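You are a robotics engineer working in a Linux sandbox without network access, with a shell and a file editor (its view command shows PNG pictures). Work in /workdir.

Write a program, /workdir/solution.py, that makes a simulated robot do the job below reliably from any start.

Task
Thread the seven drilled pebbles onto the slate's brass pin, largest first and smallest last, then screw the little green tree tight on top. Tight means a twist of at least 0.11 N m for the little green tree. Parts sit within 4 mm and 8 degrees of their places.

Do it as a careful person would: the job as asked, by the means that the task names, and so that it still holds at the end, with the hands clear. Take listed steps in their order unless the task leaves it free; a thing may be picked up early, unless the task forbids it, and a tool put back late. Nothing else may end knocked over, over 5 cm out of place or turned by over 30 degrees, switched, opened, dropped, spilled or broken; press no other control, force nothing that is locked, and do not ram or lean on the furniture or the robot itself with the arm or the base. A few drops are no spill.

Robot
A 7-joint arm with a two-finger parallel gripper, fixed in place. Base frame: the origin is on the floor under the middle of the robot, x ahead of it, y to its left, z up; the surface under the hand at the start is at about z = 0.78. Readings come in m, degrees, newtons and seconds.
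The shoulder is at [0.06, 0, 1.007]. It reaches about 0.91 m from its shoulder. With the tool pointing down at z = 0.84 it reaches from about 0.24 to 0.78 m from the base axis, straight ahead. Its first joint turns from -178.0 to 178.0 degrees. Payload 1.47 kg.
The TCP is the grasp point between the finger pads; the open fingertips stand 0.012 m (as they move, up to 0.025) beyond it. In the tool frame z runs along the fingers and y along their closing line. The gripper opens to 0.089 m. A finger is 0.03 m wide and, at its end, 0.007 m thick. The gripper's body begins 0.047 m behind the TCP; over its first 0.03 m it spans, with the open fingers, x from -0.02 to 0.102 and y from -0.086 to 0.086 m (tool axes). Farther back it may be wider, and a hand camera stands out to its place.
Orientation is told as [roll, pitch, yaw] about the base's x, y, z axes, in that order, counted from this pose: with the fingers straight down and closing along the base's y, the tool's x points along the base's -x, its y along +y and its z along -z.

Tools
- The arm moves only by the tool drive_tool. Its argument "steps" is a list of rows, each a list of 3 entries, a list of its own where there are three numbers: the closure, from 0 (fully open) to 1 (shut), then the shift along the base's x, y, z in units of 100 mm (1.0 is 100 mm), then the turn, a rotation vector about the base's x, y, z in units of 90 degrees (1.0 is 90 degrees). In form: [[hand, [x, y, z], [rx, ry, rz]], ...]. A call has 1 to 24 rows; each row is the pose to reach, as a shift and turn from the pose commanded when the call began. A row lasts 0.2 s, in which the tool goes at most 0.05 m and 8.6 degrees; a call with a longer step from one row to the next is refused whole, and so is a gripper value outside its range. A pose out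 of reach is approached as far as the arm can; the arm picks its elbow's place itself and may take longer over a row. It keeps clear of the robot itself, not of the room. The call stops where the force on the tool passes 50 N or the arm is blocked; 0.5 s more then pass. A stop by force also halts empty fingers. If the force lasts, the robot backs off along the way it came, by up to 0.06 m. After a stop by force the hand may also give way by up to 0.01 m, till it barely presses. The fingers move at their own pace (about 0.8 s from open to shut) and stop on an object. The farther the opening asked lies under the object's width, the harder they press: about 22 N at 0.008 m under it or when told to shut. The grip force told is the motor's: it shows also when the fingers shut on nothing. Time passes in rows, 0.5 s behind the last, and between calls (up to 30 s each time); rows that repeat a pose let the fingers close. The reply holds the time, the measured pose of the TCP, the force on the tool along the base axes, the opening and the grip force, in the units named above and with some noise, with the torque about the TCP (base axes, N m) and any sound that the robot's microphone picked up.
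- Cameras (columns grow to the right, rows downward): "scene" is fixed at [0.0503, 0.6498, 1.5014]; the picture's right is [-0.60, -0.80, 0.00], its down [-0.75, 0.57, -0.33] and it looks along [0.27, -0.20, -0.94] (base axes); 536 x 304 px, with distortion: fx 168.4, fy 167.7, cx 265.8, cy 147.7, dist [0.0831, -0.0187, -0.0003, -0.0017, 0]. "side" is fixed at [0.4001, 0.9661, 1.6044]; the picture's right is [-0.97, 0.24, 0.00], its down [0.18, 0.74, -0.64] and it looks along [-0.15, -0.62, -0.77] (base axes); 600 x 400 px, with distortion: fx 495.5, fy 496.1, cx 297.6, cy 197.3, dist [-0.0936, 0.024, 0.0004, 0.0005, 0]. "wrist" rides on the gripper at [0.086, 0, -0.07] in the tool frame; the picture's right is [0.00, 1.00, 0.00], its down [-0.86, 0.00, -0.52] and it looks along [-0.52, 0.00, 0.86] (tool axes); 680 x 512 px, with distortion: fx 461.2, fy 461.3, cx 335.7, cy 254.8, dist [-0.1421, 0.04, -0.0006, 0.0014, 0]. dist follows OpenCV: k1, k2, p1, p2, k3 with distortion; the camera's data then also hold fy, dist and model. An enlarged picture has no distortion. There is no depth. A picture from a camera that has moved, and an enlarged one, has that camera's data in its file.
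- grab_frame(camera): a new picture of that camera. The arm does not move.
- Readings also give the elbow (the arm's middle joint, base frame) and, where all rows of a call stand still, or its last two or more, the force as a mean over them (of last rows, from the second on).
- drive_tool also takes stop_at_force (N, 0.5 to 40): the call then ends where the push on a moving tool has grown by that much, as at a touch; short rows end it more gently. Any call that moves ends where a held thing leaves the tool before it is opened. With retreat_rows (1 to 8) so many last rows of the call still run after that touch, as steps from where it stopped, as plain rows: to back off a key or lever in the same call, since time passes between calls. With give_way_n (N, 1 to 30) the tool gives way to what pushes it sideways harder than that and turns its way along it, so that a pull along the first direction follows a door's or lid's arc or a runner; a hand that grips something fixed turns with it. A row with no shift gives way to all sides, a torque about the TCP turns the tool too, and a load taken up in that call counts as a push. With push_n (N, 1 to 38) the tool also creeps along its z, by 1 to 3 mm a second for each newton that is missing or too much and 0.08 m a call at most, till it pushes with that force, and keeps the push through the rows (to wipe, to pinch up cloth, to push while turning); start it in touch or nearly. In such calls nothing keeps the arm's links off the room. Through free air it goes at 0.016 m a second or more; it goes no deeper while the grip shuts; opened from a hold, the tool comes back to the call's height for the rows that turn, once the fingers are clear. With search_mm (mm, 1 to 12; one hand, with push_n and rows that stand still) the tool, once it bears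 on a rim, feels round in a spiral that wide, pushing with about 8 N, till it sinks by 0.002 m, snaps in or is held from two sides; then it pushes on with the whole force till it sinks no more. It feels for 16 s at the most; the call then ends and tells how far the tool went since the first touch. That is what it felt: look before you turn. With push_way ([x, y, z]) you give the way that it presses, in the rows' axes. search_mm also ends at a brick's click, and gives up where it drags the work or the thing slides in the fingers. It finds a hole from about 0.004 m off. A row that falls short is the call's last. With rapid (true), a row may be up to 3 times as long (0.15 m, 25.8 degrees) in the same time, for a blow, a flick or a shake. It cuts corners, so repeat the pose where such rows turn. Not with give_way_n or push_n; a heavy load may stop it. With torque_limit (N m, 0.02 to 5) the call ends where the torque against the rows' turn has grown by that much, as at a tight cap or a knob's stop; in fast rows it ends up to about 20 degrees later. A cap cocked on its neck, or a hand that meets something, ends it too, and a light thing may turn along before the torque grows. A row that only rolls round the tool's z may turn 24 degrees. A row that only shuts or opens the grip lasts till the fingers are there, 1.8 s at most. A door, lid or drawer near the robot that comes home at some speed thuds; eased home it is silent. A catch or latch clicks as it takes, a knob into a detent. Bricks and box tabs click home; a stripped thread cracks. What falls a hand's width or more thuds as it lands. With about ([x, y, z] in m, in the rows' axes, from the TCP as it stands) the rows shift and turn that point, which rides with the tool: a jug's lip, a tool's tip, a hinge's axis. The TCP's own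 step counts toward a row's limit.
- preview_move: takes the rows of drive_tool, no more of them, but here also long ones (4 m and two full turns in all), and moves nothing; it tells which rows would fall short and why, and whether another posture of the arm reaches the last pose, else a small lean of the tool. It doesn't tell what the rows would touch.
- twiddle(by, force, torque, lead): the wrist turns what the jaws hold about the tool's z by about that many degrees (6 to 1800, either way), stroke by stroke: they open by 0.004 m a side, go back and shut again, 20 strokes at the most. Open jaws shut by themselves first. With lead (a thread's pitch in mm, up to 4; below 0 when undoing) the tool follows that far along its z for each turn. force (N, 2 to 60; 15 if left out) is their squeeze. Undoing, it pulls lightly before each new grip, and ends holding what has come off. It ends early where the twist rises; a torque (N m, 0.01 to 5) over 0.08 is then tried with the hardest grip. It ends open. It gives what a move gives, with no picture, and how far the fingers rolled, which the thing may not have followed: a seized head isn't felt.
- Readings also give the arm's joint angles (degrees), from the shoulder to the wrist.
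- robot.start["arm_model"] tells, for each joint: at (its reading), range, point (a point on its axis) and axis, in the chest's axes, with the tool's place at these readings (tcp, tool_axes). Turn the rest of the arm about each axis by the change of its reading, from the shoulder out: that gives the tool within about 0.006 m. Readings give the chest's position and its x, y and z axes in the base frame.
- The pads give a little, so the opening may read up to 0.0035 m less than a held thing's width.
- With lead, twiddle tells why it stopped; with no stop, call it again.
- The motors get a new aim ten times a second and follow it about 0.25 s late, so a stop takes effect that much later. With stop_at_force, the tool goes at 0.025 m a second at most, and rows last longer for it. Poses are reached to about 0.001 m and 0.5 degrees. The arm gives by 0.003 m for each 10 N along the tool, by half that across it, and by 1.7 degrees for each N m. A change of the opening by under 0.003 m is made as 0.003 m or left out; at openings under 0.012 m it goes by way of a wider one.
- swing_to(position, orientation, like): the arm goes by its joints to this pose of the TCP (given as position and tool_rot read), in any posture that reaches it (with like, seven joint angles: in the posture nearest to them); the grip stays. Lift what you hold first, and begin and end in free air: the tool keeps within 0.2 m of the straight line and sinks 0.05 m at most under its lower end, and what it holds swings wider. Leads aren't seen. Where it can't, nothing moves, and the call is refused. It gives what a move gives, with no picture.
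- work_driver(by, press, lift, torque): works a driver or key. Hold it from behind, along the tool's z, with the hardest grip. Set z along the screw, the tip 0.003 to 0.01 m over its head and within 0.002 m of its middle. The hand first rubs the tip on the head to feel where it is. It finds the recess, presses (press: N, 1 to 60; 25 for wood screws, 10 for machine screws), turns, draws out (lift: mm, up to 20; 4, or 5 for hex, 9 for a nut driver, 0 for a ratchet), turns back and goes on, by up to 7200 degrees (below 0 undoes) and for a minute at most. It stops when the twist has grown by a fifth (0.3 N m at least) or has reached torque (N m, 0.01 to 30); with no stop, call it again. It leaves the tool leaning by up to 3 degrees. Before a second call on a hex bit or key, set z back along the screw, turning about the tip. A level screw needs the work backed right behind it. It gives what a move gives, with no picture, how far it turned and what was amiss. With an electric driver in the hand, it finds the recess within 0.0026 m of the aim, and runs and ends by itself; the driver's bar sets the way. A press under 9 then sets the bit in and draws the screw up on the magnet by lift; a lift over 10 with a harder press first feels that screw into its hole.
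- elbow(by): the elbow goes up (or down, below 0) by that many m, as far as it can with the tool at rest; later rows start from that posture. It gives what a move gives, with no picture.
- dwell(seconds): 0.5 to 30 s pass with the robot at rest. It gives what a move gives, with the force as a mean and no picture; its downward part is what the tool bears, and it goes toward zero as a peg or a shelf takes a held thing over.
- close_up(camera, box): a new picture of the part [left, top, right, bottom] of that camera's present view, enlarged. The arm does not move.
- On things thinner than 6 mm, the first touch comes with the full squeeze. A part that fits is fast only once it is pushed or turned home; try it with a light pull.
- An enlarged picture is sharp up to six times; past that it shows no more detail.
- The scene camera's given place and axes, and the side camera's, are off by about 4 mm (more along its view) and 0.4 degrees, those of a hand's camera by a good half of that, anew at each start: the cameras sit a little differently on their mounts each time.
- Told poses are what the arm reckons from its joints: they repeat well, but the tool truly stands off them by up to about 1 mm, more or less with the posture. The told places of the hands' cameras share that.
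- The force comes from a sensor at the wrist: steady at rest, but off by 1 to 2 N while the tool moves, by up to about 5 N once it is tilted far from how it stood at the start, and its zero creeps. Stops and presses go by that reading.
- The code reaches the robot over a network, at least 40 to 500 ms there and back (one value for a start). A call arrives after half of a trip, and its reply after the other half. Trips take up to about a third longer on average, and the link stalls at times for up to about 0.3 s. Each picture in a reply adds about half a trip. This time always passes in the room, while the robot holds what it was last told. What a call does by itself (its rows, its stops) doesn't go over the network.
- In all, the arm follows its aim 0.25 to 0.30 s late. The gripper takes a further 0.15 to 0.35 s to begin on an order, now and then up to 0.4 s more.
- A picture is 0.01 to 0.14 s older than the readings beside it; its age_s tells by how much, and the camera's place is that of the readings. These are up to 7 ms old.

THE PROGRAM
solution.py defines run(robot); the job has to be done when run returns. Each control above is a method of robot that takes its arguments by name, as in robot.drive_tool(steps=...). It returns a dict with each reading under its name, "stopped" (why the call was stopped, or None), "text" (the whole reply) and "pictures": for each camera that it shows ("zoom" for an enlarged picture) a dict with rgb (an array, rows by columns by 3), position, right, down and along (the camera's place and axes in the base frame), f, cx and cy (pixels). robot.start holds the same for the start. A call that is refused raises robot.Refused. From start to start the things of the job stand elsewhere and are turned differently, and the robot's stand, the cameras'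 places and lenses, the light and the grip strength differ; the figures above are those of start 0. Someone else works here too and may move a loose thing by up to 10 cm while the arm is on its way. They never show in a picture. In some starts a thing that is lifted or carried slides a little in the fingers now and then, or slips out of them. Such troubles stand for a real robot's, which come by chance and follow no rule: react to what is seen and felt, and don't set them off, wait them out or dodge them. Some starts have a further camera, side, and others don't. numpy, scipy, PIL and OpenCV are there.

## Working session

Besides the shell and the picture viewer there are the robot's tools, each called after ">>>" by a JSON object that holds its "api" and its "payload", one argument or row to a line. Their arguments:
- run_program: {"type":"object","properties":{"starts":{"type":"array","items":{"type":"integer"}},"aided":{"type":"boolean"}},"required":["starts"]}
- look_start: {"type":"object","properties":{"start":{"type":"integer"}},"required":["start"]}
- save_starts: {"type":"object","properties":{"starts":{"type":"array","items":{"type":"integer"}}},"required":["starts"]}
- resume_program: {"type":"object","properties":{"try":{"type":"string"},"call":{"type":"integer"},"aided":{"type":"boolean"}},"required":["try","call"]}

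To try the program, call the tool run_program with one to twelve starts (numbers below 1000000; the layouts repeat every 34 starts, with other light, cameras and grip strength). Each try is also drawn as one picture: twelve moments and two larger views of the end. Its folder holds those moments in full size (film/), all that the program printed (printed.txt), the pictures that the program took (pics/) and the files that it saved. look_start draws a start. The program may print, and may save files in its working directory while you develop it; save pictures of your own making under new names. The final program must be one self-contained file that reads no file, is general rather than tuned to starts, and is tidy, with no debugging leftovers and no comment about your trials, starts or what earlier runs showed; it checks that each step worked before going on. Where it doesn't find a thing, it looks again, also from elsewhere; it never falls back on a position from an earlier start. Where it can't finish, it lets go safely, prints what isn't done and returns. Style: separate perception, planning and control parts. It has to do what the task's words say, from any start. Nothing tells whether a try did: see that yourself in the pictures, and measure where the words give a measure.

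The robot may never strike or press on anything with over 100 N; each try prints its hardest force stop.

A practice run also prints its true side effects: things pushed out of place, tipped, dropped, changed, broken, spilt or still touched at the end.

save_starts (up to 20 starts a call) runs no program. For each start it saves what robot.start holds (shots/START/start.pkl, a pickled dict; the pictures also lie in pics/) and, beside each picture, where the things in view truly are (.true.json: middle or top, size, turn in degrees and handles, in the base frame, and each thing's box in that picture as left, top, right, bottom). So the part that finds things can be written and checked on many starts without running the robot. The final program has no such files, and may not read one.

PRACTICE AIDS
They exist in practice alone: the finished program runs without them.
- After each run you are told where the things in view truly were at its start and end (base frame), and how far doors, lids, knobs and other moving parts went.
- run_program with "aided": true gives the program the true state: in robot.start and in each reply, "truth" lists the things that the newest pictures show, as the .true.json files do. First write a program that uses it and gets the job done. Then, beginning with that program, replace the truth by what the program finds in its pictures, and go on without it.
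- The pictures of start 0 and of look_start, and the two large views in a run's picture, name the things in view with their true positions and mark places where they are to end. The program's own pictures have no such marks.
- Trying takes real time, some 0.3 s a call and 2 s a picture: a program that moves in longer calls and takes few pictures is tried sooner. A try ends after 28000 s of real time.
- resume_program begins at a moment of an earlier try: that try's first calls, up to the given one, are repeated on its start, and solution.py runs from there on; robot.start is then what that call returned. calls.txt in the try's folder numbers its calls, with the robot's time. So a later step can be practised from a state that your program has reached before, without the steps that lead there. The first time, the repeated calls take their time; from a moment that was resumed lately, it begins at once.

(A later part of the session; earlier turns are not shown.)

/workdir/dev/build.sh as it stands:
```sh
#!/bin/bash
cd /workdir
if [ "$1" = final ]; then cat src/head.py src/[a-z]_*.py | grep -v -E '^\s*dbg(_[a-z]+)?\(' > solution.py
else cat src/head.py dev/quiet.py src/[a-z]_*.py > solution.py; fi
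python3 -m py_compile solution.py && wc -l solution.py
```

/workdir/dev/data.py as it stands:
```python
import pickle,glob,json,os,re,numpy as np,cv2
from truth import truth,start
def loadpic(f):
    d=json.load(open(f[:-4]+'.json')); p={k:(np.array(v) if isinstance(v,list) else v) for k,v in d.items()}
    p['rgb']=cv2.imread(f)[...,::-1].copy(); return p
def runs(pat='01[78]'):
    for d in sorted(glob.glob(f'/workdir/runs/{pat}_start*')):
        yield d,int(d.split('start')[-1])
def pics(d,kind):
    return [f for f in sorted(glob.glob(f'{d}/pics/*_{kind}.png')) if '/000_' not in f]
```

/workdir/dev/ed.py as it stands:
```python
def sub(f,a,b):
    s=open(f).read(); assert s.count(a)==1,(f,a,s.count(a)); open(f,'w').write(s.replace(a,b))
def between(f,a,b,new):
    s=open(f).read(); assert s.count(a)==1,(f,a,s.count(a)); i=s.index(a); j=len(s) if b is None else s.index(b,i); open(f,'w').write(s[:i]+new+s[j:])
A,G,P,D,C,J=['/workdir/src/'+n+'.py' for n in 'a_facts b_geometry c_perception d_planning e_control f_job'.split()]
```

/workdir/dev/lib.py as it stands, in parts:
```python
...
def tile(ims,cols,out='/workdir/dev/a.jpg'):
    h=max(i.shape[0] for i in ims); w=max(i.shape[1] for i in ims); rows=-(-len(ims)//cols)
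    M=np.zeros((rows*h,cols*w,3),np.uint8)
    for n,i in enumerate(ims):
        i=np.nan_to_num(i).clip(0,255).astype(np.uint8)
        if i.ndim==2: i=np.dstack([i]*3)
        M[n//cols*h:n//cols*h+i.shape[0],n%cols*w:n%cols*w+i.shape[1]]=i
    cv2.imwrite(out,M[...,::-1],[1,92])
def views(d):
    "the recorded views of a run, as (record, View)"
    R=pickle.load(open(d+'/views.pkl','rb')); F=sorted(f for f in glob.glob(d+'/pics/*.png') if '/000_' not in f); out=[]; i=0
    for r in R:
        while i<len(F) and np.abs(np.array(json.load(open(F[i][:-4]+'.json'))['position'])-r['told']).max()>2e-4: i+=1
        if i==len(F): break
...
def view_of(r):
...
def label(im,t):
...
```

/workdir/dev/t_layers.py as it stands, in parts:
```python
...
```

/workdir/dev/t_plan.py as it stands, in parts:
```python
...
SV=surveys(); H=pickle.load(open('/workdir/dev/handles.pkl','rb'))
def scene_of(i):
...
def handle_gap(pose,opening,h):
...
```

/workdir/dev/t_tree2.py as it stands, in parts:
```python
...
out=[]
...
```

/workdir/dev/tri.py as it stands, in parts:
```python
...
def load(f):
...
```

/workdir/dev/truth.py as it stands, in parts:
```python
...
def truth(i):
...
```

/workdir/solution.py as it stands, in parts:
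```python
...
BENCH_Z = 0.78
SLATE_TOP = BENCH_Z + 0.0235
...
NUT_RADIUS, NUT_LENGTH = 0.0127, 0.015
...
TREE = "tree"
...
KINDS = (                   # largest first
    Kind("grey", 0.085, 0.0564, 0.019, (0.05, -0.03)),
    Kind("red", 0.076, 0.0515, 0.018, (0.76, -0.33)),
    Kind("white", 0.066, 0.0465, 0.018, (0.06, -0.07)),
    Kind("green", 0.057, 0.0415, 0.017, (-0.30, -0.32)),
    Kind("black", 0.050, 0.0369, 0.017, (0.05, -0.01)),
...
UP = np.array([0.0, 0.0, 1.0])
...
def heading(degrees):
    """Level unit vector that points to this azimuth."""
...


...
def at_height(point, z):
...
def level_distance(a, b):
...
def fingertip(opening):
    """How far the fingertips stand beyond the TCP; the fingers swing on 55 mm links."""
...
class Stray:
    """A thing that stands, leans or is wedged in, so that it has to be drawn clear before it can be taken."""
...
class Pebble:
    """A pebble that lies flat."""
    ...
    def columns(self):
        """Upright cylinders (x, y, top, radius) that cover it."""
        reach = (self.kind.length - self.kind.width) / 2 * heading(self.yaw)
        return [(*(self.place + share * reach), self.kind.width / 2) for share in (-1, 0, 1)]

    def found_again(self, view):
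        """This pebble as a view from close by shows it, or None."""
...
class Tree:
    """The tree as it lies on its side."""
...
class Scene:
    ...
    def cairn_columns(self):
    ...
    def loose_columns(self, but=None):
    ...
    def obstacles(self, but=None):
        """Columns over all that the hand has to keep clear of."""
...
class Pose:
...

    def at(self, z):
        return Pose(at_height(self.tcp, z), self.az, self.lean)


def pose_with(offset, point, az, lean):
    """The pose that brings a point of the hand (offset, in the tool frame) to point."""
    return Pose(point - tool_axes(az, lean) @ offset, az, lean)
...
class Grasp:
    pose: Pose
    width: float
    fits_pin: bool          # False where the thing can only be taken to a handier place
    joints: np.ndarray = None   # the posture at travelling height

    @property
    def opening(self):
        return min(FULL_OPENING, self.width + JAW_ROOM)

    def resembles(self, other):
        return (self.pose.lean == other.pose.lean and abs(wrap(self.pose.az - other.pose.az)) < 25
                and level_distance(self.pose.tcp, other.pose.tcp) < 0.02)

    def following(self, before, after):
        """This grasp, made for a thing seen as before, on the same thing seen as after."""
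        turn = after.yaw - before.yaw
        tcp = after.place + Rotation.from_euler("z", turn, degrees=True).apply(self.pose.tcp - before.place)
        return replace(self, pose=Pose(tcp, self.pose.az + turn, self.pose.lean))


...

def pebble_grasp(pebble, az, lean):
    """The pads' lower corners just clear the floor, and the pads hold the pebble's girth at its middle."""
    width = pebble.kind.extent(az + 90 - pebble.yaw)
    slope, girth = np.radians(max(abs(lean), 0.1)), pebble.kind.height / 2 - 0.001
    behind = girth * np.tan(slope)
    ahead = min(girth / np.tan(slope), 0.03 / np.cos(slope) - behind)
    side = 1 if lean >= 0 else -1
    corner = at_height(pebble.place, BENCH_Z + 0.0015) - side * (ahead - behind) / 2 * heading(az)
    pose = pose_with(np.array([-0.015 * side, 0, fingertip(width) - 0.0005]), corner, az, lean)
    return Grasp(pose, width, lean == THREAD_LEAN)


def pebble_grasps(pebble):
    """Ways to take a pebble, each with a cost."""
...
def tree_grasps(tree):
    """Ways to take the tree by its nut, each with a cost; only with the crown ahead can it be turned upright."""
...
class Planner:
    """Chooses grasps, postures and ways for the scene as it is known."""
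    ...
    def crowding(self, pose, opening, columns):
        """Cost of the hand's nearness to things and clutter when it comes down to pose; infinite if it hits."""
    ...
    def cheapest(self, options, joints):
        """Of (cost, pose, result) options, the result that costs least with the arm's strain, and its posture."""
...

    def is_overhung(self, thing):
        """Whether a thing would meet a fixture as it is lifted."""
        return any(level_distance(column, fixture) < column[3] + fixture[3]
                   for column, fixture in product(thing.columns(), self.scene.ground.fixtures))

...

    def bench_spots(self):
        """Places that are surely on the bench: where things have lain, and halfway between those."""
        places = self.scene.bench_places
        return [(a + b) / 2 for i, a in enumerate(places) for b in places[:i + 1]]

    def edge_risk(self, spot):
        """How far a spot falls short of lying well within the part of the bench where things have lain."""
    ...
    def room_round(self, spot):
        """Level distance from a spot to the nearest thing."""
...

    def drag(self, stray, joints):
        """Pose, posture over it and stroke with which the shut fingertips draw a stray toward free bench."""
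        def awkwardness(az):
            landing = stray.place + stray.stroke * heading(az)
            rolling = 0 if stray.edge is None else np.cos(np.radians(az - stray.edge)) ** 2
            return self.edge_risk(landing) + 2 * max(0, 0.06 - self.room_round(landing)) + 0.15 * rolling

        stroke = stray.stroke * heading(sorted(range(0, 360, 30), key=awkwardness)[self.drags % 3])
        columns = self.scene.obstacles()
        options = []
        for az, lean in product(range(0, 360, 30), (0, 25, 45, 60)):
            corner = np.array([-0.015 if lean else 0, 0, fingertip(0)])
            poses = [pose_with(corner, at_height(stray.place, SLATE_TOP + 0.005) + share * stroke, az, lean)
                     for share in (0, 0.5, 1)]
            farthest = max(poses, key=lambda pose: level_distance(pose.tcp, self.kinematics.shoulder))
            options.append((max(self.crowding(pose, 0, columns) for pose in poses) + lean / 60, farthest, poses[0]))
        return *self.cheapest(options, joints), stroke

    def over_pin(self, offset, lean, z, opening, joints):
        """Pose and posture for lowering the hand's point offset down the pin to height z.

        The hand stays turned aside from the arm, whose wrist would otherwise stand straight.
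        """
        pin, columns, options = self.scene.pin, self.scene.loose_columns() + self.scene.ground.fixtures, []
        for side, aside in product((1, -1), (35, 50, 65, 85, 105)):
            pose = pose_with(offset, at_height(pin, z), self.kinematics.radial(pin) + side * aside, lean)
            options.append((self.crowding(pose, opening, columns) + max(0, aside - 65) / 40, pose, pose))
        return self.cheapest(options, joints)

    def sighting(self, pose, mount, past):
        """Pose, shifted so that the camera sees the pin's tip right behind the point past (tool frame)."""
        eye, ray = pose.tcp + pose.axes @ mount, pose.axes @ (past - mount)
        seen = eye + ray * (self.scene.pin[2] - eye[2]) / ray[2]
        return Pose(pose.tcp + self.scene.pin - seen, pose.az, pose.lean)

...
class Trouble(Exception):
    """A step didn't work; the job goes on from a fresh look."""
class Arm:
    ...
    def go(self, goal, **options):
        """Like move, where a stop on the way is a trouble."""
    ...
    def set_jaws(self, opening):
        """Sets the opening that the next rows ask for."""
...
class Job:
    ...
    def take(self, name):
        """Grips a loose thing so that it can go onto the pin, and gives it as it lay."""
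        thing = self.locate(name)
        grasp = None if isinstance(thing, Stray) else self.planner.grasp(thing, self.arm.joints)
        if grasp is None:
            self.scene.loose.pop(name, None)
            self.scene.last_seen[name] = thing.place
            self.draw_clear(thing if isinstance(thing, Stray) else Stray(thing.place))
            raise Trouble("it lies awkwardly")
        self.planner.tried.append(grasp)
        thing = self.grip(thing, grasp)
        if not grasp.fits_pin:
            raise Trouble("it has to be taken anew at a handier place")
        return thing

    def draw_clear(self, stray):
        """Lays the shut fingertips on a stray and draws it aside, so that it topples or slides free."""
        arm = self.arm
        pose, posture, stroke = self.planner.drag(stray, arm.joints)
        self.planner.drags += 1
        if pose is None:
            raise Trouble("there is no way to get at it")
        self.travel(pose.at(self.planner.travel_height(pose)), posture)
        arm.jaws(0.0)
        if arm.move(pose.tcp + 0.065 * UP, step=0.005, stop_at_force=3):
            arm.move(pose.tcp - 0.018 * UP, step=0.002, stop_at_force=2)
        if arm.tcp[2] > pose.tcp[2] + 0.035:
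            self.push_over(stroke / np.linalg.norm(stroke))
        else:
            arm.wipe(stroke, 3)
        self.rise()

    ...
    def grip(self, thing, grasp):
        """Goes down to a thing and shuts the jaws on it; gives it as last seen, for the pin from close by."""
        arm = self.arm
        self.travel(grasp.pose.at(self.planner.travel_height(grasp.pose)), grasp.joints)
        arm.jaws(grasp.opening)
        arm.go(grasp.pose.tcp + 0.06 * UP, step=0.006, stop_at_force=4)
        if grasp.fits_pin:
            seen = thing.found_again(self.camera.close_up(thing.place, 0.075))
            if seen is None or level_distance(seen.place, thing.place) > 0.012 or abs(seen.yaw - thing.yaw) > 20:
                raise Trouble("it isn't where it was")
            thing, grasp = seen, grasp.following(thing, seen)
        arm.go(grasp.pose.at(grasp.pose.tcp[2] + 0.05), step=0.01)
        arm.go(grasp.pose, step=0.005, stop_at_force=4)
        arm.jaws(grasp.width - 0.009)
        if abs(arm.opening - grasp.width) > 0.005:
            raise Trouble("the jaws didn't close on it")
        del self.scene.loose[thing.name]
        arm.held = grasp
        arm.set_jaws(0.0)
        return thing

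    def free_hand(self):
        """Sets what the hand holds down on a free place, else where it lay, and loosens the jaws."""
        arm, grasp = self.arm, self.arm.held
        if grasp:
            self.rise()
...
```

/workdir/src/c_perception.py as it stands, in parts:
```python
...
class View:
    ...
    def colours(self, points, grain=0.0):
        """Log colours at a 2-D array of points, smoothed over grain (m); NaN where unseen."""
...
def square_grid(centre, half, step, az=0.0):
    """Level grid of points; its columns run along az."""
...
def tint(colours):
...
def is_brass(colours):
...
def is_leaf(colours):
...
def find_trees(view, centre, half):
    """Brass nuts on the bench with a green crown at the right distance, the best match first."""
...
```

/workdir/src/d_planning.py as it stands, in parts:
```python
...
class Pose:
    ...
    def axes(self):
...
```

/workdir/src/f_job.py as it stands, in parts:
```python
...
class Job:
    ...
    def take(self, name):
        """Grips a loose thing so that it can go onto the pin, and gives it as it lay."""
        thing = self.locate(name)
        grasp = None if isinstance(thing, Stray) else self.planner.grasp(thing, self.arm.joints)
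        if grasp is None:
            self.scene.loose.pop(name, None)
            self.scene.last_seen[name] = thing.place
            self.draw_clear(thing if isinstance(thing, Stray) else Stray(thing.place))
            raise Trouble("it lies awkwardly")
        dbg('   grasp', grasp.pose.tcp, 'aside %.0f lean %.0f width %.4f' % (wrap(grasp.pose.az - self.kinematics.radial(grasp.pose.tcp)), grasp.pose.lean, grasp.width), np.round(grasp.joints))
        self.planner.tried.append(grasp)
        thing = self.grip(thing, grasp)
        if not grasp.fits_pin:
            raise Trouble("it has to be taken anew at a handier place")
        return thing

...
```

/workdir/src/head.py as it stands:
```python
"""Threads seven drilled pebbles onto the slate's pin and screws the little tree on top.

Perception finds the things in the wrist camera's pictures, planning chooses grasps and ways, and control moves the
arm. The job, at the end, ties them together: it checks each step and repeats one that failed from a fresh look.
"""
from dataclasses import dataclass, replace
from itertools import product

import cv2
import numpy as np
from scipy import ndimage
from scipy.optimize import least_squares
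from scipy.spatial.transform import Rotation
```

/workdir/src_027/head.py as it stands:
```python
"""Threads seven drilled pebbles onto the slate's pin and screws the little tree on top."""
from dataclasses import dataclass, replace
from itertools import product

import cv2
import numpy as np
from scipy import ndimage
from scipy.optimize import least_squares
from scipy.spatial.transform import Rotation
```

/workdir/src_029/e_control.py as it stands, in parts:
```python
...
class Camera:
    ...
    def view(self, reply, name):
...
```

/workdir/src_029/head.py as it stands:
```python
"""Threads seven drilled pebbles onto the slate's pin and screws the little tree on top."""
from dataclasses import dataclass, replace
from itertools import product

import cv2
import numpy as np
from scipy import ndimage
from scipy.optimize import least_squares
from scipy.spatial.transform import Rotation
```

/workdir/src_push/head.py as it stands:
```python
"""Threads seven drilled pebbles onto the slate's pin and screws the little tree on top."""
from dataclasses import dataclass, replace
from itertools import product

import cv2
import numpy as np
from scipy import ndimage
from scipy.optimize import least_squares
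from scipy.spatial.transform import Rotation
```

View /workdir/dev/a.jpg

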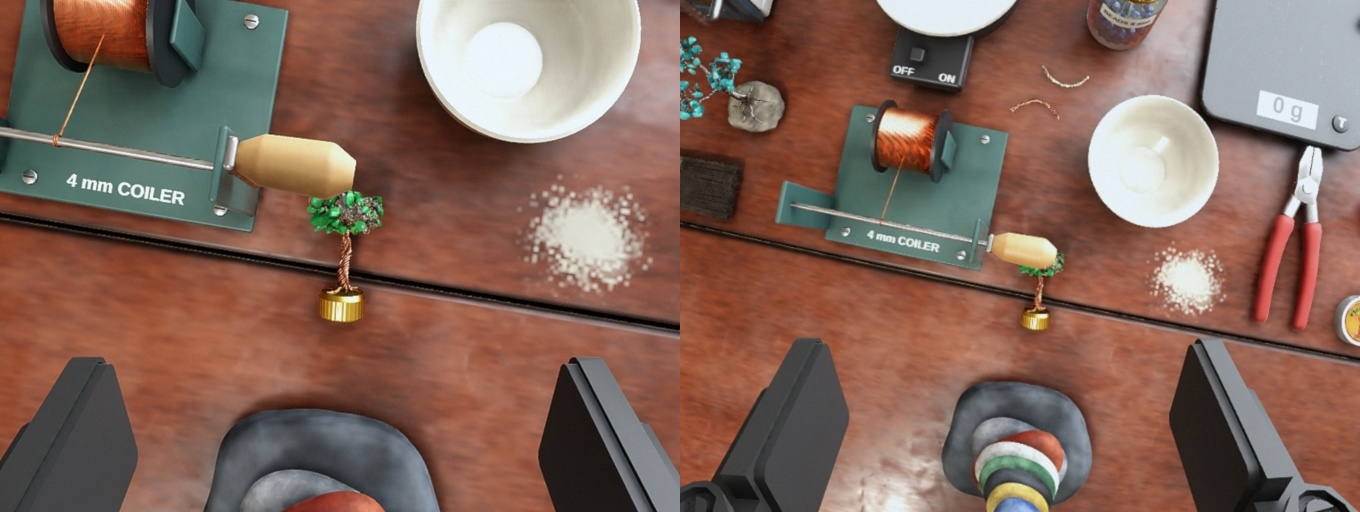

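```bash
cd /workdir && cp solution.py dev/solution_031.py && cp -r src src_031 && cat > /tmp/e3.py <<'EOF'
exec(open('/workdir/dev/ed.py').read())
sub(D,'''    def at(self, z):
        return Pose(at_height(self.tcp, z), self.az, self.lean)
''','''    def at(self, z):
        return Pose(at_height(self.tcp, z), self.az, self.lean)

    def shifted(self, shift):
        return Pose(self.tcp + shift, self.az, self.lean)
''')
sub(D,'''    joints: np.ndarray = None   # the posture at travelling height
''','''    joints: np.ndarray = None   # the posture at travelling height
    way_out: np.ndarray = None  # the level shift before the lift, for a thing that lies under a fixture
''')
sub(D,'''def pebble_grasp(pebble, az, lean):''','''def overlaps(columns, others, shift=(0, 0)):
    """Whether any of the columns, shifted on the level, meets one of the others."""
    return any(level_distance((x + shift[0], y + shift[1]), other) < radius + other[3]
               for (x, y, _, radius), other in product(columns, others))


def pebble_grasp(pebble, az, lean):''')
between(D,'    def is_overhung(self, thing):','    def bench_spots(self):','''    def ways_out(self, thing):
        """Level shifts that take a thing out from under the fixtures, past all other things."""
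        scene, own = self.scene, thing.columns()
        others = scene.cairn_columns() + scene.loose_columns(but=thing.name)
        shifts = [reach * heading(az) for reach, az in product((0.02, 0.035, 0.05, 0.07), range(0, 360, 30))]
        return [shift for shift in shifts if not overlaps(own, scene.ground.fixtures, shift)
                and not any(overlaps(own, others, share * shift) for share in (0.5, 1))]

    def with_way_out(self, grasp, shifts, columns):
        """The grasp with the best of these shifts before its lift, and that shift's cost."""
        options = [(self.crowding(grasp.pose.shifted(shift), grasp.opening, columns) + 20 * np.linalg.norm(shift),
                    shift) for shift in shifts]
        cost, shift = min(options, key=lambda option: option[0], default=(np.inf, None))
        return replace(grasp, fits_pin=False, way_out=shift), cost

    def grasp(self, thing, joints):
        """The best way to take a loose thing; None if it has to be drawn clear first."""
        failures = sum(level_distance(grasp.pose.tcp, thing.place) < 0.035 for grasp in self.tried)
        if failures >= (3 if thing.sure else 1):
            return None
        columns = self.scene.obstacles(but=thing.name)
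        shifts = self.ways_out(thing) if overlaps(thing.columns(), self.scene.ground.fixtures) else None
        options = []
        for cost, grasp in tree_grasps(thing) if thing.name == TREE else pebble_grasps(thing):
            cost += self.crowding(grasp.pose, grasp.opening, columns) + 2.5 * sum(map(grasp.resembles, self.tried))
            if shifts is not None and cost < np.inf:
                grasp, detour = self.with_way_out(grasp, shifts, columns)
                cost += detour
            options.append((cost, grasp.pose, grasp))
        grasp, posture = self.cheapest(options, joints)
        return grasp and replace(grasp, joints=posture)

''')
between(D,'    def drag(self, stray, joints):','    def over_pin(self','''    def drag_strokes(self, stray):
        """Strokes that draw a stray toward free bench, the best first; after a drag in vain another comes first."""
        def awkwardness(az):
            landing = stray.place + stray.stroke * heading(az)
            rolling = 0 if stray.edge is None else np.cos(np.radians(az - stray.edge)) ** 2
            return self.edge_risk(landing) + 2 * max(0, 0.06 - self.room_round(landing)) + 0.15 * rolling

        return [stray.stroke * heading(az) for az in sorted(range(0, 360, 30), key=awkwardness)[self.drags % 3:5]]

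    def drag(self, strays, joints):
        """Pose, posture over it and stroke for the shut fingertips, on the first of strays within reach; or None."""
        columns = self.scene.obstacles()
        for stray in strays:
            for stroke in self.drag_strokes(stray):
                options = []
                for az, lean in product(range(0, 360, 15), (0, 25, 45, 60)):
                    corner = np.array([-0.015 if lean else 0, 0, fingertip(0)])
                    start = pose_with(corner, at_height(stray.place, SLATE_TOP + 0.005), az, lean)
                    poses = [start.shifted(share * stroke) for share in (0, 0.5, 1)]
                    farthest = max(poses, key=lambda pose: level_distance(pose.tcp, self.kinematics.shoulder))
                    cost = max(self.crowding(pose, 0, columns) for pose in poses) + lean / 60
                    options.append((cost, farthest, start))
                pose, posture = self.cheapest(options, joints)
                if pose is not None:
                    return pose, posture, stroke
        return None

''')
sub(D,'''        return Pose(pose.tcp + self.scene.pin - seen, pose.az, pose.lean)''','''        return pose.shifted(self.scene.pin - seen)''')
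sub(P,'''for share in (-1, 0, 1)]

    def found_again''','''for share in (0, -1, 1)]

    def found_again''')
sub(J,'''            self.draw_clear(thing if isinstance(thing, Stray) else Stray(thing.place))
''','''            parts = [thing] if isinstance(thing, Stray) else [Stray(np.array(part[:3])) for part in thing.columns()]
            self.draw_clear(parts)
''')
sub(J,'''    def draw_clear(self, stray):
        """Lays the shut fingertips on a stray and draws it aside, so that it topples or slides free."""
        arm = self.arm
        pose, posture, stroke = self.planner.drag(stray, arm.joints)
        self.planner.drags += 1
        dbg('!! drag', stray, pose, stroke)
        if pose is None:
            raise Trouble("there is no way to get at it")
''','''    def draw_clear(self, parts):
        """Lays the shut fingertips on one of a thing's parts and draws it aside, so that it topples or slides free."""
        arm = self.arm
        plan = self.planner.drag(parts, arm.joints)
        self.planner.drags += 1
        dbg('!! drag', parts[0], plan)
        if plan is None:
            raise Trouble("there is no way to get at it")
        pose, posture, stroke = plan
''')
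sub(J,'''        arm.held = grasp
        arm.set_jaws(0.0)
        return thing
''','''        arm.held = grasp
        arm.set_jaws(0.0)
        if grasp.way_out is not None:
            arm.held = replace(grasp, pose=grasp.pose.shifted(grasp.way_out))
            arm.go(arm.tcp + 0.004 * UP)
            arm.go(arm.tcp + grasp.way_out, step=0.005, stop_at_force=4)
        return thing
''')
sub(J,"grasp.pose.lean, grasp.width), np.round(grasp.joints))","grasp.pose.lean, grasp.width), np.round(grasp.joints), 'way out', grasp.way_out)")
EOF
python3 /tmp/e3.py && cat > dev/t_under.py <<'EOF'
exec(open("/workdir/dev/t_plan.py").read().rsplit("if __name__",1)[0])
import collections
rng=np.random.default_rng(int(sys.argv[1])); N=int(sys.argv[2]); tally=collections.Counter()
s,K,S=scene_of(4); P=Planner(K,S); q=np.array(s['joint angles']); S.bench_places.append(at_height(S.pin,BENCH_Z))
for k in KINDS: S.loose.pop(k.name); S.stacked.append(k)
th=S.loose[TREE]; fx=np.array(S.ground.fixtures)
for n in range(12):
    S.ground.fixtures=[tuple(f) for f in fx+np.r_[rng.normal(0,0.004,2),0,0]]
    g=P.grasp(th,q); S.loose.pop(TREE); d=P.drag([Stray(np.array(c[:3])) for c in th.columns()],q); S.loose[TREE]=th
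    print(g and (round(g.pose.az),g.pose.lean,g.way_out,'gap %.0f'%(1000*handle_gap(g.pose,g.opening,H[4]))), d and (d[0].az,d[0].lean,d[2]))
cache={}
for n in range(N):
    i=rng.choice(sorted(SV))
    if i not in cache: cache[i]=scene_of(i)+(None,); cache[i]=cache[i][:3]+(dict(cache[i][2].loose),)
    s,K,S,L=cache[i]; P=Planner(K,S); q=np.array(s['joint angles'])
    j=rng.integers(8); S.stacked=list(KINDS[:j]); S.loose={k:v for k,v in L.items() if k not in [x.name for x in KINDS[:j+1]] and (j<7)}
    for _ in range(200):
        p=H[i]+rng.uniform(-0.08,0.07)*heading(-45)-rng.uniform(0.025,0.08)*heading(45); y=rng.uniform(0,360)
        th=Pebble(KINDS[j],at_height(p,BENCH_Z+KINDS[j].height-0.001),y%180,1) if j<7 else Tree(at_height(p-0.027*heading(y),BENCH_Z+NUT_RADIUS+0.001),y,1)
        if level_distance(p,S.pin)>0.12 and not overlaps(th.columns(),S.loose_columns()+S.cairn_columns()+S.ground.fixtures[4:]): break
    else: continue
    S.loose[th.name]=th; t=time.time(); g=P.grasp(th,q); over=overlaps(th.columns(),S.ground.fixtures)
    if g is None:
        S.loose.pop(th.name); d=P.drag([Stray(np.array(c[:3])) for c in th.columns()],q); r='drag' if d else 'NONE'
    else: r='out' if g.way_out is not None else 'pin' if g.fits_pin else 'transfer'
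    tally[(th.name==TREE,bool(over),r)]+=1
    if r=='NONE' or time.time()-t>8: print(r,i,th,'from handle',(p-H[i])@heading(-45),(p-H[i])@heading(45),'pin %.3f'%level_distance(p,S.pin),'%.1fs'%(time.time()-t),flush=True)
print(sorted(tally.items()))
EOF
timeout 550 python3 dev/t_under.py 0 250
```

```text
(264, -15, array([ 0.018, -0.03 ,  0.   ]), 'gap 9') (105, 25, array([-0.039,  0.022,  0.   ]))
(264, -15, array([ 0.018, -0.03 ,  0.   ]), 'gap 9') (105, 25, array([-0.039,  0.022,  0.   ]))
(264, -15, array([ 0.018, -0.03 ,  0.   ]), 'gap 9') (105, 25, array([-0.039,  0.022,  0.   ]))
(264, -15, array([ 0.018, -0.03 ,  0.   ]), 'gap 9') (105, 25, array([-0.039,  0.022,  0.   ]))
(264, -30, array([ 0.03 , -0.018,  0.   ]), 'gap 20') (90, 25, array([-0.039,  0.022,  0.   ]))
(264, -15, array([ 0.018, -0.03 ,  0.   ]), 'gap 9') (105, 25, array([-0.039,  0.022,  0.   ]))
(264, -30, array([ 0.03 , -0.018,  0.   ]), 'gap 20') (105, 25, array([-0.045,  0.   ,  0.   ]))
(264, -30, array([ 0.03 , -0.018,  0.   ]), 'gap 20') (90, 25, array([-0.039,  0.022,  0.   ]))
(264, -15, array([ 0.018, -0.03 ,  0.   ]), 'gap 9') (90, 25, array([-0.039,  0.022,  0.   ]))
(264, -15, array([ 0.018, -0.03 ,  0.   ]), 'gap 9') (105, 25, array([-0.039,  0.022,  0.   ]))
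(264, -15, array([ 0.018, -0.03 ,  0.   ]), 'gap 9') (105, 25, array([-0.039,  0.022,  0.   ]))
(264, -15, array([ 0.018, -0.03 ,  0.   ]), 'gap 9') (105, 25, array([-0.039,  0.022,  0.   ]))
[((False, False, 'drag'), 54), ((False, False, 'pin'), 106), ((False, False, 'transfer'), 29), ((False, True, 'drag'), 17), ((False, True, 'out'), 6), ((True, False, 'drag'), 8), ((True, False, 'pin'), 3), ((True, False, 'transfer'), 13), ((True, True, 'drag'), 1), ((True, True, 'out'), 3)]
```

```bash
cd /workdir && dev/build.sh
```

```text
1803 solution.py
```

>>> {"api": "run_program", "payload": {
  "starts": [106,72]
}}

```text
start 106: the program ran to its end; ended at 732 s after 413 calls; force stops 0; side effects: none; picture: runs/032_start106/film.png
truly, at the start (base frame, m): slate cairn base middle [0.37, 0.453, 0.857], turned -45.0 degrees; grey drilled pebble middle [0.354, 0.292, 0.789], turned -91.0 degrees; red drilled pebble middle [0.254, 0.578, 0.789], turned -134.0 degrees; white drilled pebble middle [0.175, 0.452, 0.789], turned 134.0 degrees; green drilled pebble middle [0.575, 0.259, 0.788], turned -65.0 degrees; black drilled pebble middle [0.466, 0.359, 0.788], turned 162.0 degrees; yellow drilled pebble middle [0.509, 0.409, 0.788], turned 118.0 degrees; blue drilled pebble middle [0.258, 0.695, 0.788], turned 53.0 degrees; little green tree middle [0.464, 0.564, 0.799], turned -129.0 degrees
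truly, at the end (base frame, m): slate cairn base middle [0.369, 0.454, 0.857], turned -45.0 degrees; grey drilled pebble middle [0.367, 0.453, 0.813], turned -60.0 degrees; red drilled pebble middle [0.367, 0.453, 0.831], turned 172.0 degrees; white drilled pebble middle [0.367, 0.454, 0.849], turned 122.0 degrees; green drilled pebble middle [0.367, 0.454, 0.867], turned -58.0 degrees; black drilled pebble middle [0.367, 0.453, 0.884], turned 129.0 degrees; yellow drilled pebble middle [0.368, 0.453, 0.9], turned 122.0 degrees; blue drilled pebble middle [0.367, 0.452, 0.916], turned -10.0 degrees; little green tree middle [0.367, 0.453, 0.959], turned -122.0 degrees; coiler crank middle [0.455, 0.613, 0.899], turned to 0.0 degrees (shut 0.0, open 360.0); coiler reel middle [0.444, 0.727, 0.82], turned to 0.0 degrees (shut 0.0, open 360.0); bead dish middle [0.601, 0.601, 0.806], turned -45.0 degrees
truly, parts that move: coiler crank turns from 0 (shut) to 360 (open) degrees: 0 at the start, 0 to 0 on the way, 0 at the end; coiler reel turns from 0 (shut) to 360 (open) degrees: 0 at the start, 0 to 0 on the way, 0 at the end; turntable switch slides from 0 (shut) to 16 (open) mm: 0 at the start, 0 to 0 on the way, 0 at the end; start key of the curing cabinet slides from 0 (shut) to 2 (open) mm: -0 at the start, -0 to -0 on the way, -0 at the end; bead scale tare button slides from 0 (shut) to 2 (open) mm: -0 at the start, -0 to -0 on the way, -0 at the end; curing cabinet door turns from 0 (shut) to 100 (open) degrees: 0 at the start, 0 to 0 on the way, 0 at the end
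Done: the pebbles are on the pin and the tree is tight.

start 72: the program ran to its end; ended at 606 s after 395 calls; force stops 0; side effects: none; picture: runs/032_start72/film.png
truly, at the start (base frame, m): slate cairn base middle [0.369, 0.453, 0.857], turned -45.0 degrees; grey drilled pebble middle [0.354, 0.292, 0.789], turned -91.0 degrees; red drilled pebble middle [0.254, 0.579, 0.789], turned -134.0 degrees; white drilled pebble middle [0.175, 0.452, 0.789], turned 134.0 degrees; green drilled pebble middle [0.575, 0.259, 0.788], turned -65.0 degrees; black drilled pebble middle [0.465, 0.36, 0.788], turned 162.0 degrees; yellow drilled pebble middle [0.508, 0.409, 0.788], turned 118.0 degrees; blue drilled pebble middle [0.258, 0.695, 0.788], turned 53.0 degrees; little green tree middle [0.464, 0.565, 0.799], turned -129.0 degrees
truly, at the end (base frame, m): slate cairn base middle [0.369, 0.453, 0.857], turned -45.0 degrees; grey drilled pebble middle [0.368, 0.452, 0.813], turned -60.0 degrees; red drilled pebble middle [0.368, 0.453, 0.831], turned 171.0 degrees; white drilled pebble middle [0.368, 0.454, 0.849], turned 123.0 degrees; green drilled pebble middle [0.367, 0.453, 0.867], turned -57.0 degrees; black drilled pebble middle [0.366, 0.453, 0.884], turned 126.0 degrees; yellow drilled pebble middle [0.367, 0.453, 0.9], turned 129.0 degrees; blue drilled pebble middle [0.367, 0.452, 0.916], turned -12.0 degrees; little green tree middle [0.464, 0.565, 0.799], turned -129.0 degrees; coiler crank middle [0.454, 0.613, 0.899], turned to 0.0 degrees (shut 0.0, open 360.0); bead dish middle [0.601, 0.601, 0.806], turned -45.0 degrees; coiler reel middle [0.443, 0.727, 0.82], turned to 0.0 degrees (shut 0.0, open 360.0)
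truly, parts that move: bead scale tare button slides from 0 (shut) to 2 (open) mm: -0 at the start, -0 to -0 on the way, -0 at the end; coiler crank turns from 0 (shut) to 360 (open) degrees: 0 at the start, 0 to 0 on the way, 0 at the end; coiler reel turns from 0 (shut) to 360 (open) degrees: 0 at the start, 0 to 0 on the way, 0 at the end; turntable switch slides from 0 (shut) to 16 (open) mm: 0 at the start, 0 to 0 on the way, 0 at the end; curing cabinet door turns from 0 (shut) to 100 (open) degrees: 0 at the start, 0 to 0 on the way, 0 at the end
Not done, as there is no way to get at it. Not on the pin: tree. The tree is not screwed tight.
```

```bash
cd /workdir && for s in 72 106; do echo "--- $s"; grep coiler runs/032_start$s/log.txt; grep 'seen tree' runs/032_start$s/log.txt | head -4; n=$(grep -n '== fit_tree' runs/032_start$s/log.txt | head -1 | cut -d: -f1); sed -n "$n,+34p" runs/032_start$s/log.txt | cut -c1-190; done
```

```text
--- 72
   coiler 0.76 315 [0.42  0.705 0.78 ]
   seen tree [0.4632 0.5643 0.7982] yaw 51 score 0.33 
   seen tree [0.4622 0.5672 0.7982] yaw 57 score 0.37 
   seen tree [0.4618 0.5628 0.7982] yaw 52 score 0.93 
   seen tree [0.4624 0.5639 0.7982] yaw 52 score 0.69 
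== fit_tree
   route 2
swing 453.9 [0.4003, 0.4934, 0.9943] [6.9, 24.4, -152.9] F [0.1, -0.4, -0.4] M [0.04, 0.04, 0.05] op 0.0884 q [64, 13, -3, 103, -25, 50, 49] [ 64.  12.  -3. 103. -25.  50.  49.]   
swing 455.6 [0.4404, 0.5325, 0.9956] [-0.3, 31.1, -125.6] F [0.0, -0.8, -0.5] M [0.12, 0.05, 0.05] op 0.0884 q [52, 15, 2, 106, -1, 28, 0] [ 54.  15.  -0. 105.  -0.  28.   0.]   
view 61 locate 455.6 drift [-0.5 -0.7  0.2]
   seen tree [0.4624 0.5639 0.7982] yaw 52 score 0.69 
   seen tree [0.4704 0.613  0.7982] yaw -77 score 0.76 
   cheapest inf
   cheapest inf
   cheapest inf
   cheapest inf
   cheapest inf
   cheapest inf
   cheapest inf
   cheapest inf
   cheapest inf
   cheapest inf
   cheapest inf
   cheapest inf
   cheapest inf
   cheapest inf
   cheapest inf
   cheapest inf
!! drag Stray(place=array([0.4647, 0.6377, 0.8064]), edge=None, stroke=0.045) None
!! trouble: there is no way to get at it
== fit_tree
   route 1
swing 458.7 [0.4505, 0.5822, 1.0943] [-0.3, 31.1, -123.9] F [0.1, -0.6, -0.3] M [0.08, 0.06, 0.04] op 0.0884 q [57, 22, -1, 80, 1, 47, 0] [56. 22. -0. 80. -0. 47.  0.]   
view 62 views_round 458.7 drift [-0.1 -0.8 -0.1]
   strays [([0.342, 0.445], None, True)]
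   route 1
swing 460.5 [0.4403, 0.5675, 1.0948] [-0.3, 31.3, -123.9] F [-0.1, -0.6, -0.3] M [0.09, 0.06, 0.03] op 0.0884 q [57, 18, 0, 86, 1, 45, 0] [56. 18. -0. 86. -0. 46.  0.]   
view 63 overviews 460.5 drift [-0.  -0.6 -0.9]
   strays [([0.475, 0.579], None, False)]
   route 1
--- 106
   coiler 0.85 315 [0.4149 0.7051 0.78  ]
   seen tree [0.4573 0.5651 0.7982] yaw 55 score 0.71 
   seen tree [0.4592 0.5661 0.7982] yaw 51 score 0.95 
   seen tree [0.4622 0.5642 0.7982] yaw 52 score 0.65 
   seen tree [0.4693 0.6112 0.7982] yaw -75 score 0.83 
== fit_tree
   route 2
swing 412.5 [0.3992, 0.4951, 0.9943] [6.9, 24.8, -152.5] F [0.2, 0.2, -0.1] M [-0.02, 0.02, -0.01] op 0.0886 q [64, 12, -3, 103, -25, 50, 49] [ 64.  12.  -3. 103. -25.  50.  49.]   
swing 414.3 [0.4385, 0.5355, 0.9944] [0.0, 31.2, -125.2] F [0.3, 0.0, 0.1] M [0.01, 0.03, 0.02] op 0.0886 q [53, 16, 2, 105, -1, 28, 0] [ 55.  15.  -0. 105.  -0.  28.   0.]   
view 54 locate 414.3 drift [-0.2 -0.4 -0.6]
   seen tree [0.4622 0.5642 0.7982] yaw 52 score 0.65 
   seen tree [0.4693 0.6112 0.7982] yaw -75 score 0.83 
   cheapest inf
   cheapest inf
   cheapest inf
   cheapest inf
   cheapest inf
   cheapest inf
   cheapest inf
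   cheapest inf
   cheapest inf
   cheapest inf
   cheapest inf
   cheapest inf
   cheapest inf
   cheapest inf
   cheapest inf
   cheapest inf
!! drag Stray(place=array([0.4625, 0.6357, 0.8064]), edge=None, stroke=0.045) None
!! trouble: there is no way to get at it
== fit_tree
   route 1
swing 417.1 [0.4484, 0.5801, 1.0948] [0.1, 31.2, -123.9] F [0.5, -0.6, 0.5] M [0.06, 0.07, 0.06] op 0.0886 q [54, 21, 3, 81, -2, 47, 1] [56. 21. -0. 81. -0. 47. -0.]   
view 55 views_round 417.1 drift [-1.1 -0.5  1.1]
   strays [([0.341, 0.452], None, True)]
   route 1
swing 418.8 [0.4403, 0.5675, 1.0942] [0.0, 31.3, -124.0] F [0.1, 0.1, 0.6] M [-0.05, 0.02, 0.01] op 0.0886 q [54, 18, 3, 86, -2, 45, 1] [56. 18.  0. 86. -0. 45. -0.]   
view 56 overviews 418.8 drift [-0.2  0.1 -0.4]
   strays [([0.476, 0.58], None, True), ([0.331, 0.453], None, True)]
   route 1
```

```bash
cd /workdir && cat > dev/t_false.py <<'EOF'
exec(open('/workdir/dev/lib.py').read())
ims=[]
for d,ks in (('runs/032_start72',(61,62,63)),('runs/032_start106',(54,))):
    R=views(d)
    for k in ks:
        v=view_of(R[k]); c=np.array([0.465,0.59,BENCH_Z+0.016]); pts=square_grid(c,0.08,0.0005)
        col=v.colours(pts,0.0002); im=np.exp(col)-8
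        m=np.dstack([is_brass(col)*255,is_leaf(col)*255,0*col[...,0]])
        T=find_trees(v,c,0.13); print(d,k,[(t.nut.round(3).tolist(),round(t.yaw),round(t.score,2)) for t in T])
        for t in T:
            p=square_grid(t.nut,0.006,0.0005); cc=v.colours(p); print('    tint',np.nanmedian(tint(cc),axis=(0,1)),'light sd',np.nanstd(cc[...,1]))
        ims+=[im,m]
tile(ims,4)
EOF
python3 dev/t_false.py
```

```text
runs/032_start72 61 [([0.465, 0.638, 0.794], -77, 0.76), ([0.447, 0.544, 0.794], 52, 0.69)]
    tint [ 0.191 -0.361] light sd 0.116271965
    tint [ 0.152 -0.501] light sd 0.49612266
runs/032_start72 62 []
runs/032_start72 63 []
runs/032_start106 54 [([0.462, 0.636, 0.794], -74, 0.83), ([0.447, 0.544, 0.794], 52, 0.66)]
    tint [ 0.205 -0.388] light sd 0.12947983
    tint [ 0.137 -0.54 ] light sd 0.5091151
```

View /workdir/dev/a.jpg

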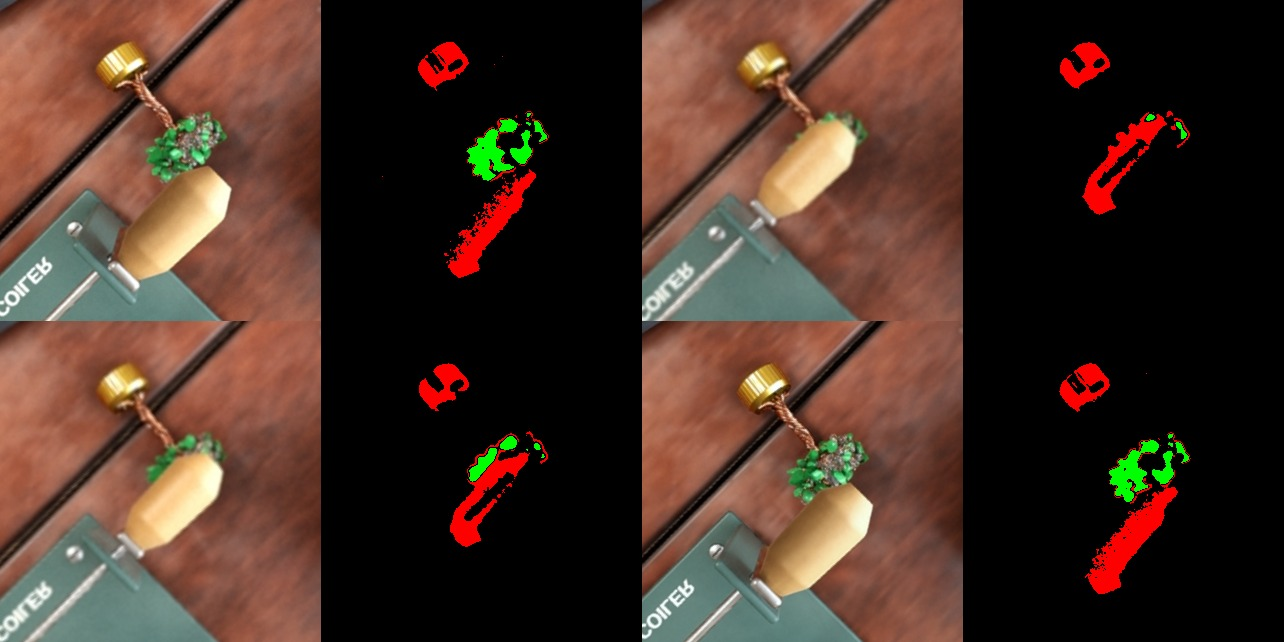

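```bash
cd /workdir && cat > dev/t_nutstats.py <<'EOF'
exec(open('/workdir/dev/lib.py').read())
import re
part=int(sys.argv[1]); out=[]
def feats(view,tree):
    points=square_grid(tree.nut,0.04,0.0004); col=view.colours(points,0.0002)
    brass=ndimage.binary_opening(is_brass(col),np.ones((4,4)))
    blobs,count=ndimage.label(ndimage.binary_closing(brass,np.ones((6,6))))
    mid=blobs[75:126,75:126]; 
    if not mid.any(): return 0,0,0
    m=blobs==1+np.bincount(mid.ravel())[1:].argmax(); nut=points[m]
    p=square_grid(tree.nut,0.006,0.0005); cc=view.colours(p)
    return np.ptp(np.percentile(nut@heading(tree.yaw),(1,99))), np.nanstd(cc[...,1]), np.nanstd(col[...,1][m])
D=[d for d in sorted(glob.glob('/workdir/runs/0*_start*')) if os.path.exists(d+'/views.pkl')]
for d in D[part::2]:
    n=int(d.split('start')[1])%34; tt=truth(n)['little green tree']['c']
    try: R=views(d)
    except Exception as e: continue
    for k,r in enumerate(R):
        if r['tag'] not in ('overviews','locate','grip','views_round') or 'hidden' not in r: continue
        v=view_of(r); c=v.position+v.axes[:,2]*(v.position[2]-BENCH_Z)/-v.axes[2,2]
        t0=next((t['centre'] for t in r.get('truth') or [] if t['name']=='little green tree'),tt)
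        half=0.38 if r['tag'] in('overviews','views_round') else 0.13
        if r['tag']=='grip' and level_distance(c,t0)>0.05: continue
        for t in find_trees(v,c,half):
            out.append((d[14:],k,r['tag'],level_distance(t.place,t0),t.score,*feats(v,t),t.nut))
pickle.dump(out,open('/workdir/dev/nut%d.pkl'%part,'wb'))
EOF
sed -i 's/^import re$/import re,os/' dev/t_nutstats.py; ls -d runs/0*_start*/views.pkl | wc -l; (OMP_NUM_THREADS=1 python3 dev/t_nutstats.py 0 & OMP_NUM_THREADS=1 python3 dev/t_nutstats.py 1; wait) 2>&1 | tail; python3 - <<'EOF'
import pickle,numpy as np
O=pickle.load(open('/workdir/dev/nut0.pkl','rb'))+pickle.load(open('/workdir/dev/nut1.pkl','rb'))
np.set_printoptions(precision=3,suppress=True,linewidth=200)
for tag in ('overviews','views_round','locate','grip'):
    T=np.array([o[4:8] for o in O if o[2]==tag and o[3]<0.015]); print(tag,len(T)); 
    if len(T): print(np.nanpercentile(T,(0,2,10,50,90,98,100),axis=0).T)
F=[o for o in O if o[3]>=0.015]; print(len(F))
for o in sorted(F,key=lambda o:-o[4])[:45]: print(o[0],o[1],o[2],np.array(o[3:8]),o[8])
EOF
```

```text
43
overviews 141
[[0.301 0.312 0.351 0.887 0.995 1.    1.   ]
 [0.014 0.015 0.016 0.017 0.019 0.021 0.023]
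 [0.085 0.114 0.134 0.367 0.617 0.762 0.875]
 [0.207 0.27  0.308 0.419 0.493 0.539 0.579]]
views_round 117
[[0.561 0.708 0.803 0.958 1.    1.    1.   ]
 [0.015 0.015 0.016 0.017 0.02  0.026 0.028]
 [0.101 0.108 0.135 0.248 0.594 0.698 0.73 ]
 [0.255 0.269 0.308 0.405 0.494 0.542 0.579]]
locate 105
[[0.434 0.512 0.658 0.826 0.958 0.99  1.   ]
 [0.015 0.015 0.016 0.017 0.028 0.029 0.029]
 [0.143 0.172 0.413 0.562 0.698 0.804 0.827]
 [0.318 0.333 0.36  0.409 0.461 0.492 0.558]]
grip 31
[[0.793 0.811 0.851 0.917 0.964 0.984 0.986]
 [0.019 0.019 0.02  0.024 0.027 0.031 0.032]
 [0.335 0.338 0.358 0.403 0.468 0.533 0.534]
 [0.354 0.358 0.383 0.472 0.567 0.628 0.628]]
36
028_start66 64 locate [0.279 1.    0.017 0.364 0.408] [0.444 0.349 0.794]
028_start59 61 views_round [0.18  0.868 0.017 0.435 0.372] [0.414 0.355 0.794]
032_start106 63 locate [0.239 0.85  0.016 0.626 0.454] [0.514 0.313 0.794]
032_start106 54 locate [0.047 0.825 0.055 0.131 0.18 ] [0.462 0.636 0.794]
028_start38 62 overviews [0.399 0.786 0.024 0.424 0.347] [0.535 0.146 0.794]
032_start106 62 views_round [0.238 0.785 0.017 0.266 0.313] [0.515 0.314 0.794]
028_start59 62 locate [0.181 0.783 0.018 0.424 0.365] [0.413 0.355 0.794]
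028_start66 63 views_round [0.279 0.783 0.017 0.227 0.319] [0.444 0.349 0.794]
032_start72 85 locate [0.043 0.781 0.055 0.135 0.126] [0.462 0.632 0.794]
030_start32 18 grip [0.038 0.761 0.02  0.077 0.152] [0.113 0.395 0.794]
032_start72 105 locate [0.044 0.76  0.056 0.137 0.13 ] [0.46  0.633 0.794]
032_start72 61 locate [0.048 0.756 0.055 0.119 0.137] [0.464 0.638 0.794]
032_start72 93 locate [0.044 0.748 0.056 0.136 0.157] [0.459 0.633 0.794]
032_start72 117 locate [0.043 0.748 0.055 0.132 0.136] [0.461 0.632 0.794]
032_start72 81 locate [0.043 0.746 0.056 0.151 0.15 ] [0.458 0.632 0.794]
032_start72 65 locate [0.043 0.734 0.056 0.139 0.135] [0.46  0.632 0.794]
032_start72 121 locate [0.043 0.726 0.055 0.131 0.121] [0.463 0.632 0.794]
032_start72 109 locate [0.043 0.72  0.055 0.133 0.142] [0.461 0.632 0.794]
032_start72 97 locate [0.043 0.718 0.055 0.129 0.143] [0.461 0.632 0.794]
032_start72 73 locate [0.043 0.714 0.055 0.134 0.136] [0.462 0.632 0.794]
032_start72 77 locate [0.043 0.71  0.055 0.136 0.139] [0.462 0.632 0.794]
032_start72 113 locate [0.043 0.708 0.055 0.137 0.141] [0.462 0.632 0.794]
032_start72 101 locate [0.044 0.705 0.055 0.127 0.134] [0.462 0.633 0.794]
032_start72 69 locate [0.043 0.694 0.055 0.132 0.125] [0.462 0.632 0.794]
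032_start72 89 locate [0.044 0.688 0.055 0.134 0.128] [0.462 0.633 0.794]
028_start38 63 locate [0.4   0.677 0.018 0.309 0.296] [0.53  0.145 0.794]
032_start106 57 locate [0.039 0.618 0.061 0.128 0.156] [0.446 0.624 0.794]
032_start106 59 locate [0.039 0.615 0.06  0.139 0.163] [0.446 0.625 0.794]
032_start106 61 locate [0.039 0.593 0.06  0.134 0.155] [0.446 0.625 0.794]
030_start9 27 grip [0.024 0.487 0.028 0.455 0.63 ] [0.347 0.471 0.794]
027_start4 174 views_round [0.029 0.472 0.009 0.454 0.194] [0.351 0.392 0.794]
027_start4 171 locate [0.049 0.458 0.053 0.468 0.068] [0.471 0.638 0.794]
027_start12 52 grip [0.022 0.42  0.047 0.531 0.405] [0.15  0.573 0.794]
027_start12 52 grip [0.027 0.415 0.005 0.369 0.36 ] [0.155 0.626 0.794]
026_start12 59 grip [0.024 0.384 0.047 0.555 0.394] [0.149 0.574 0.794]
032_start72 48 views_round [0.085 0.311 0.051 0.097 0.139] [0.45  0.675 0.794]
```

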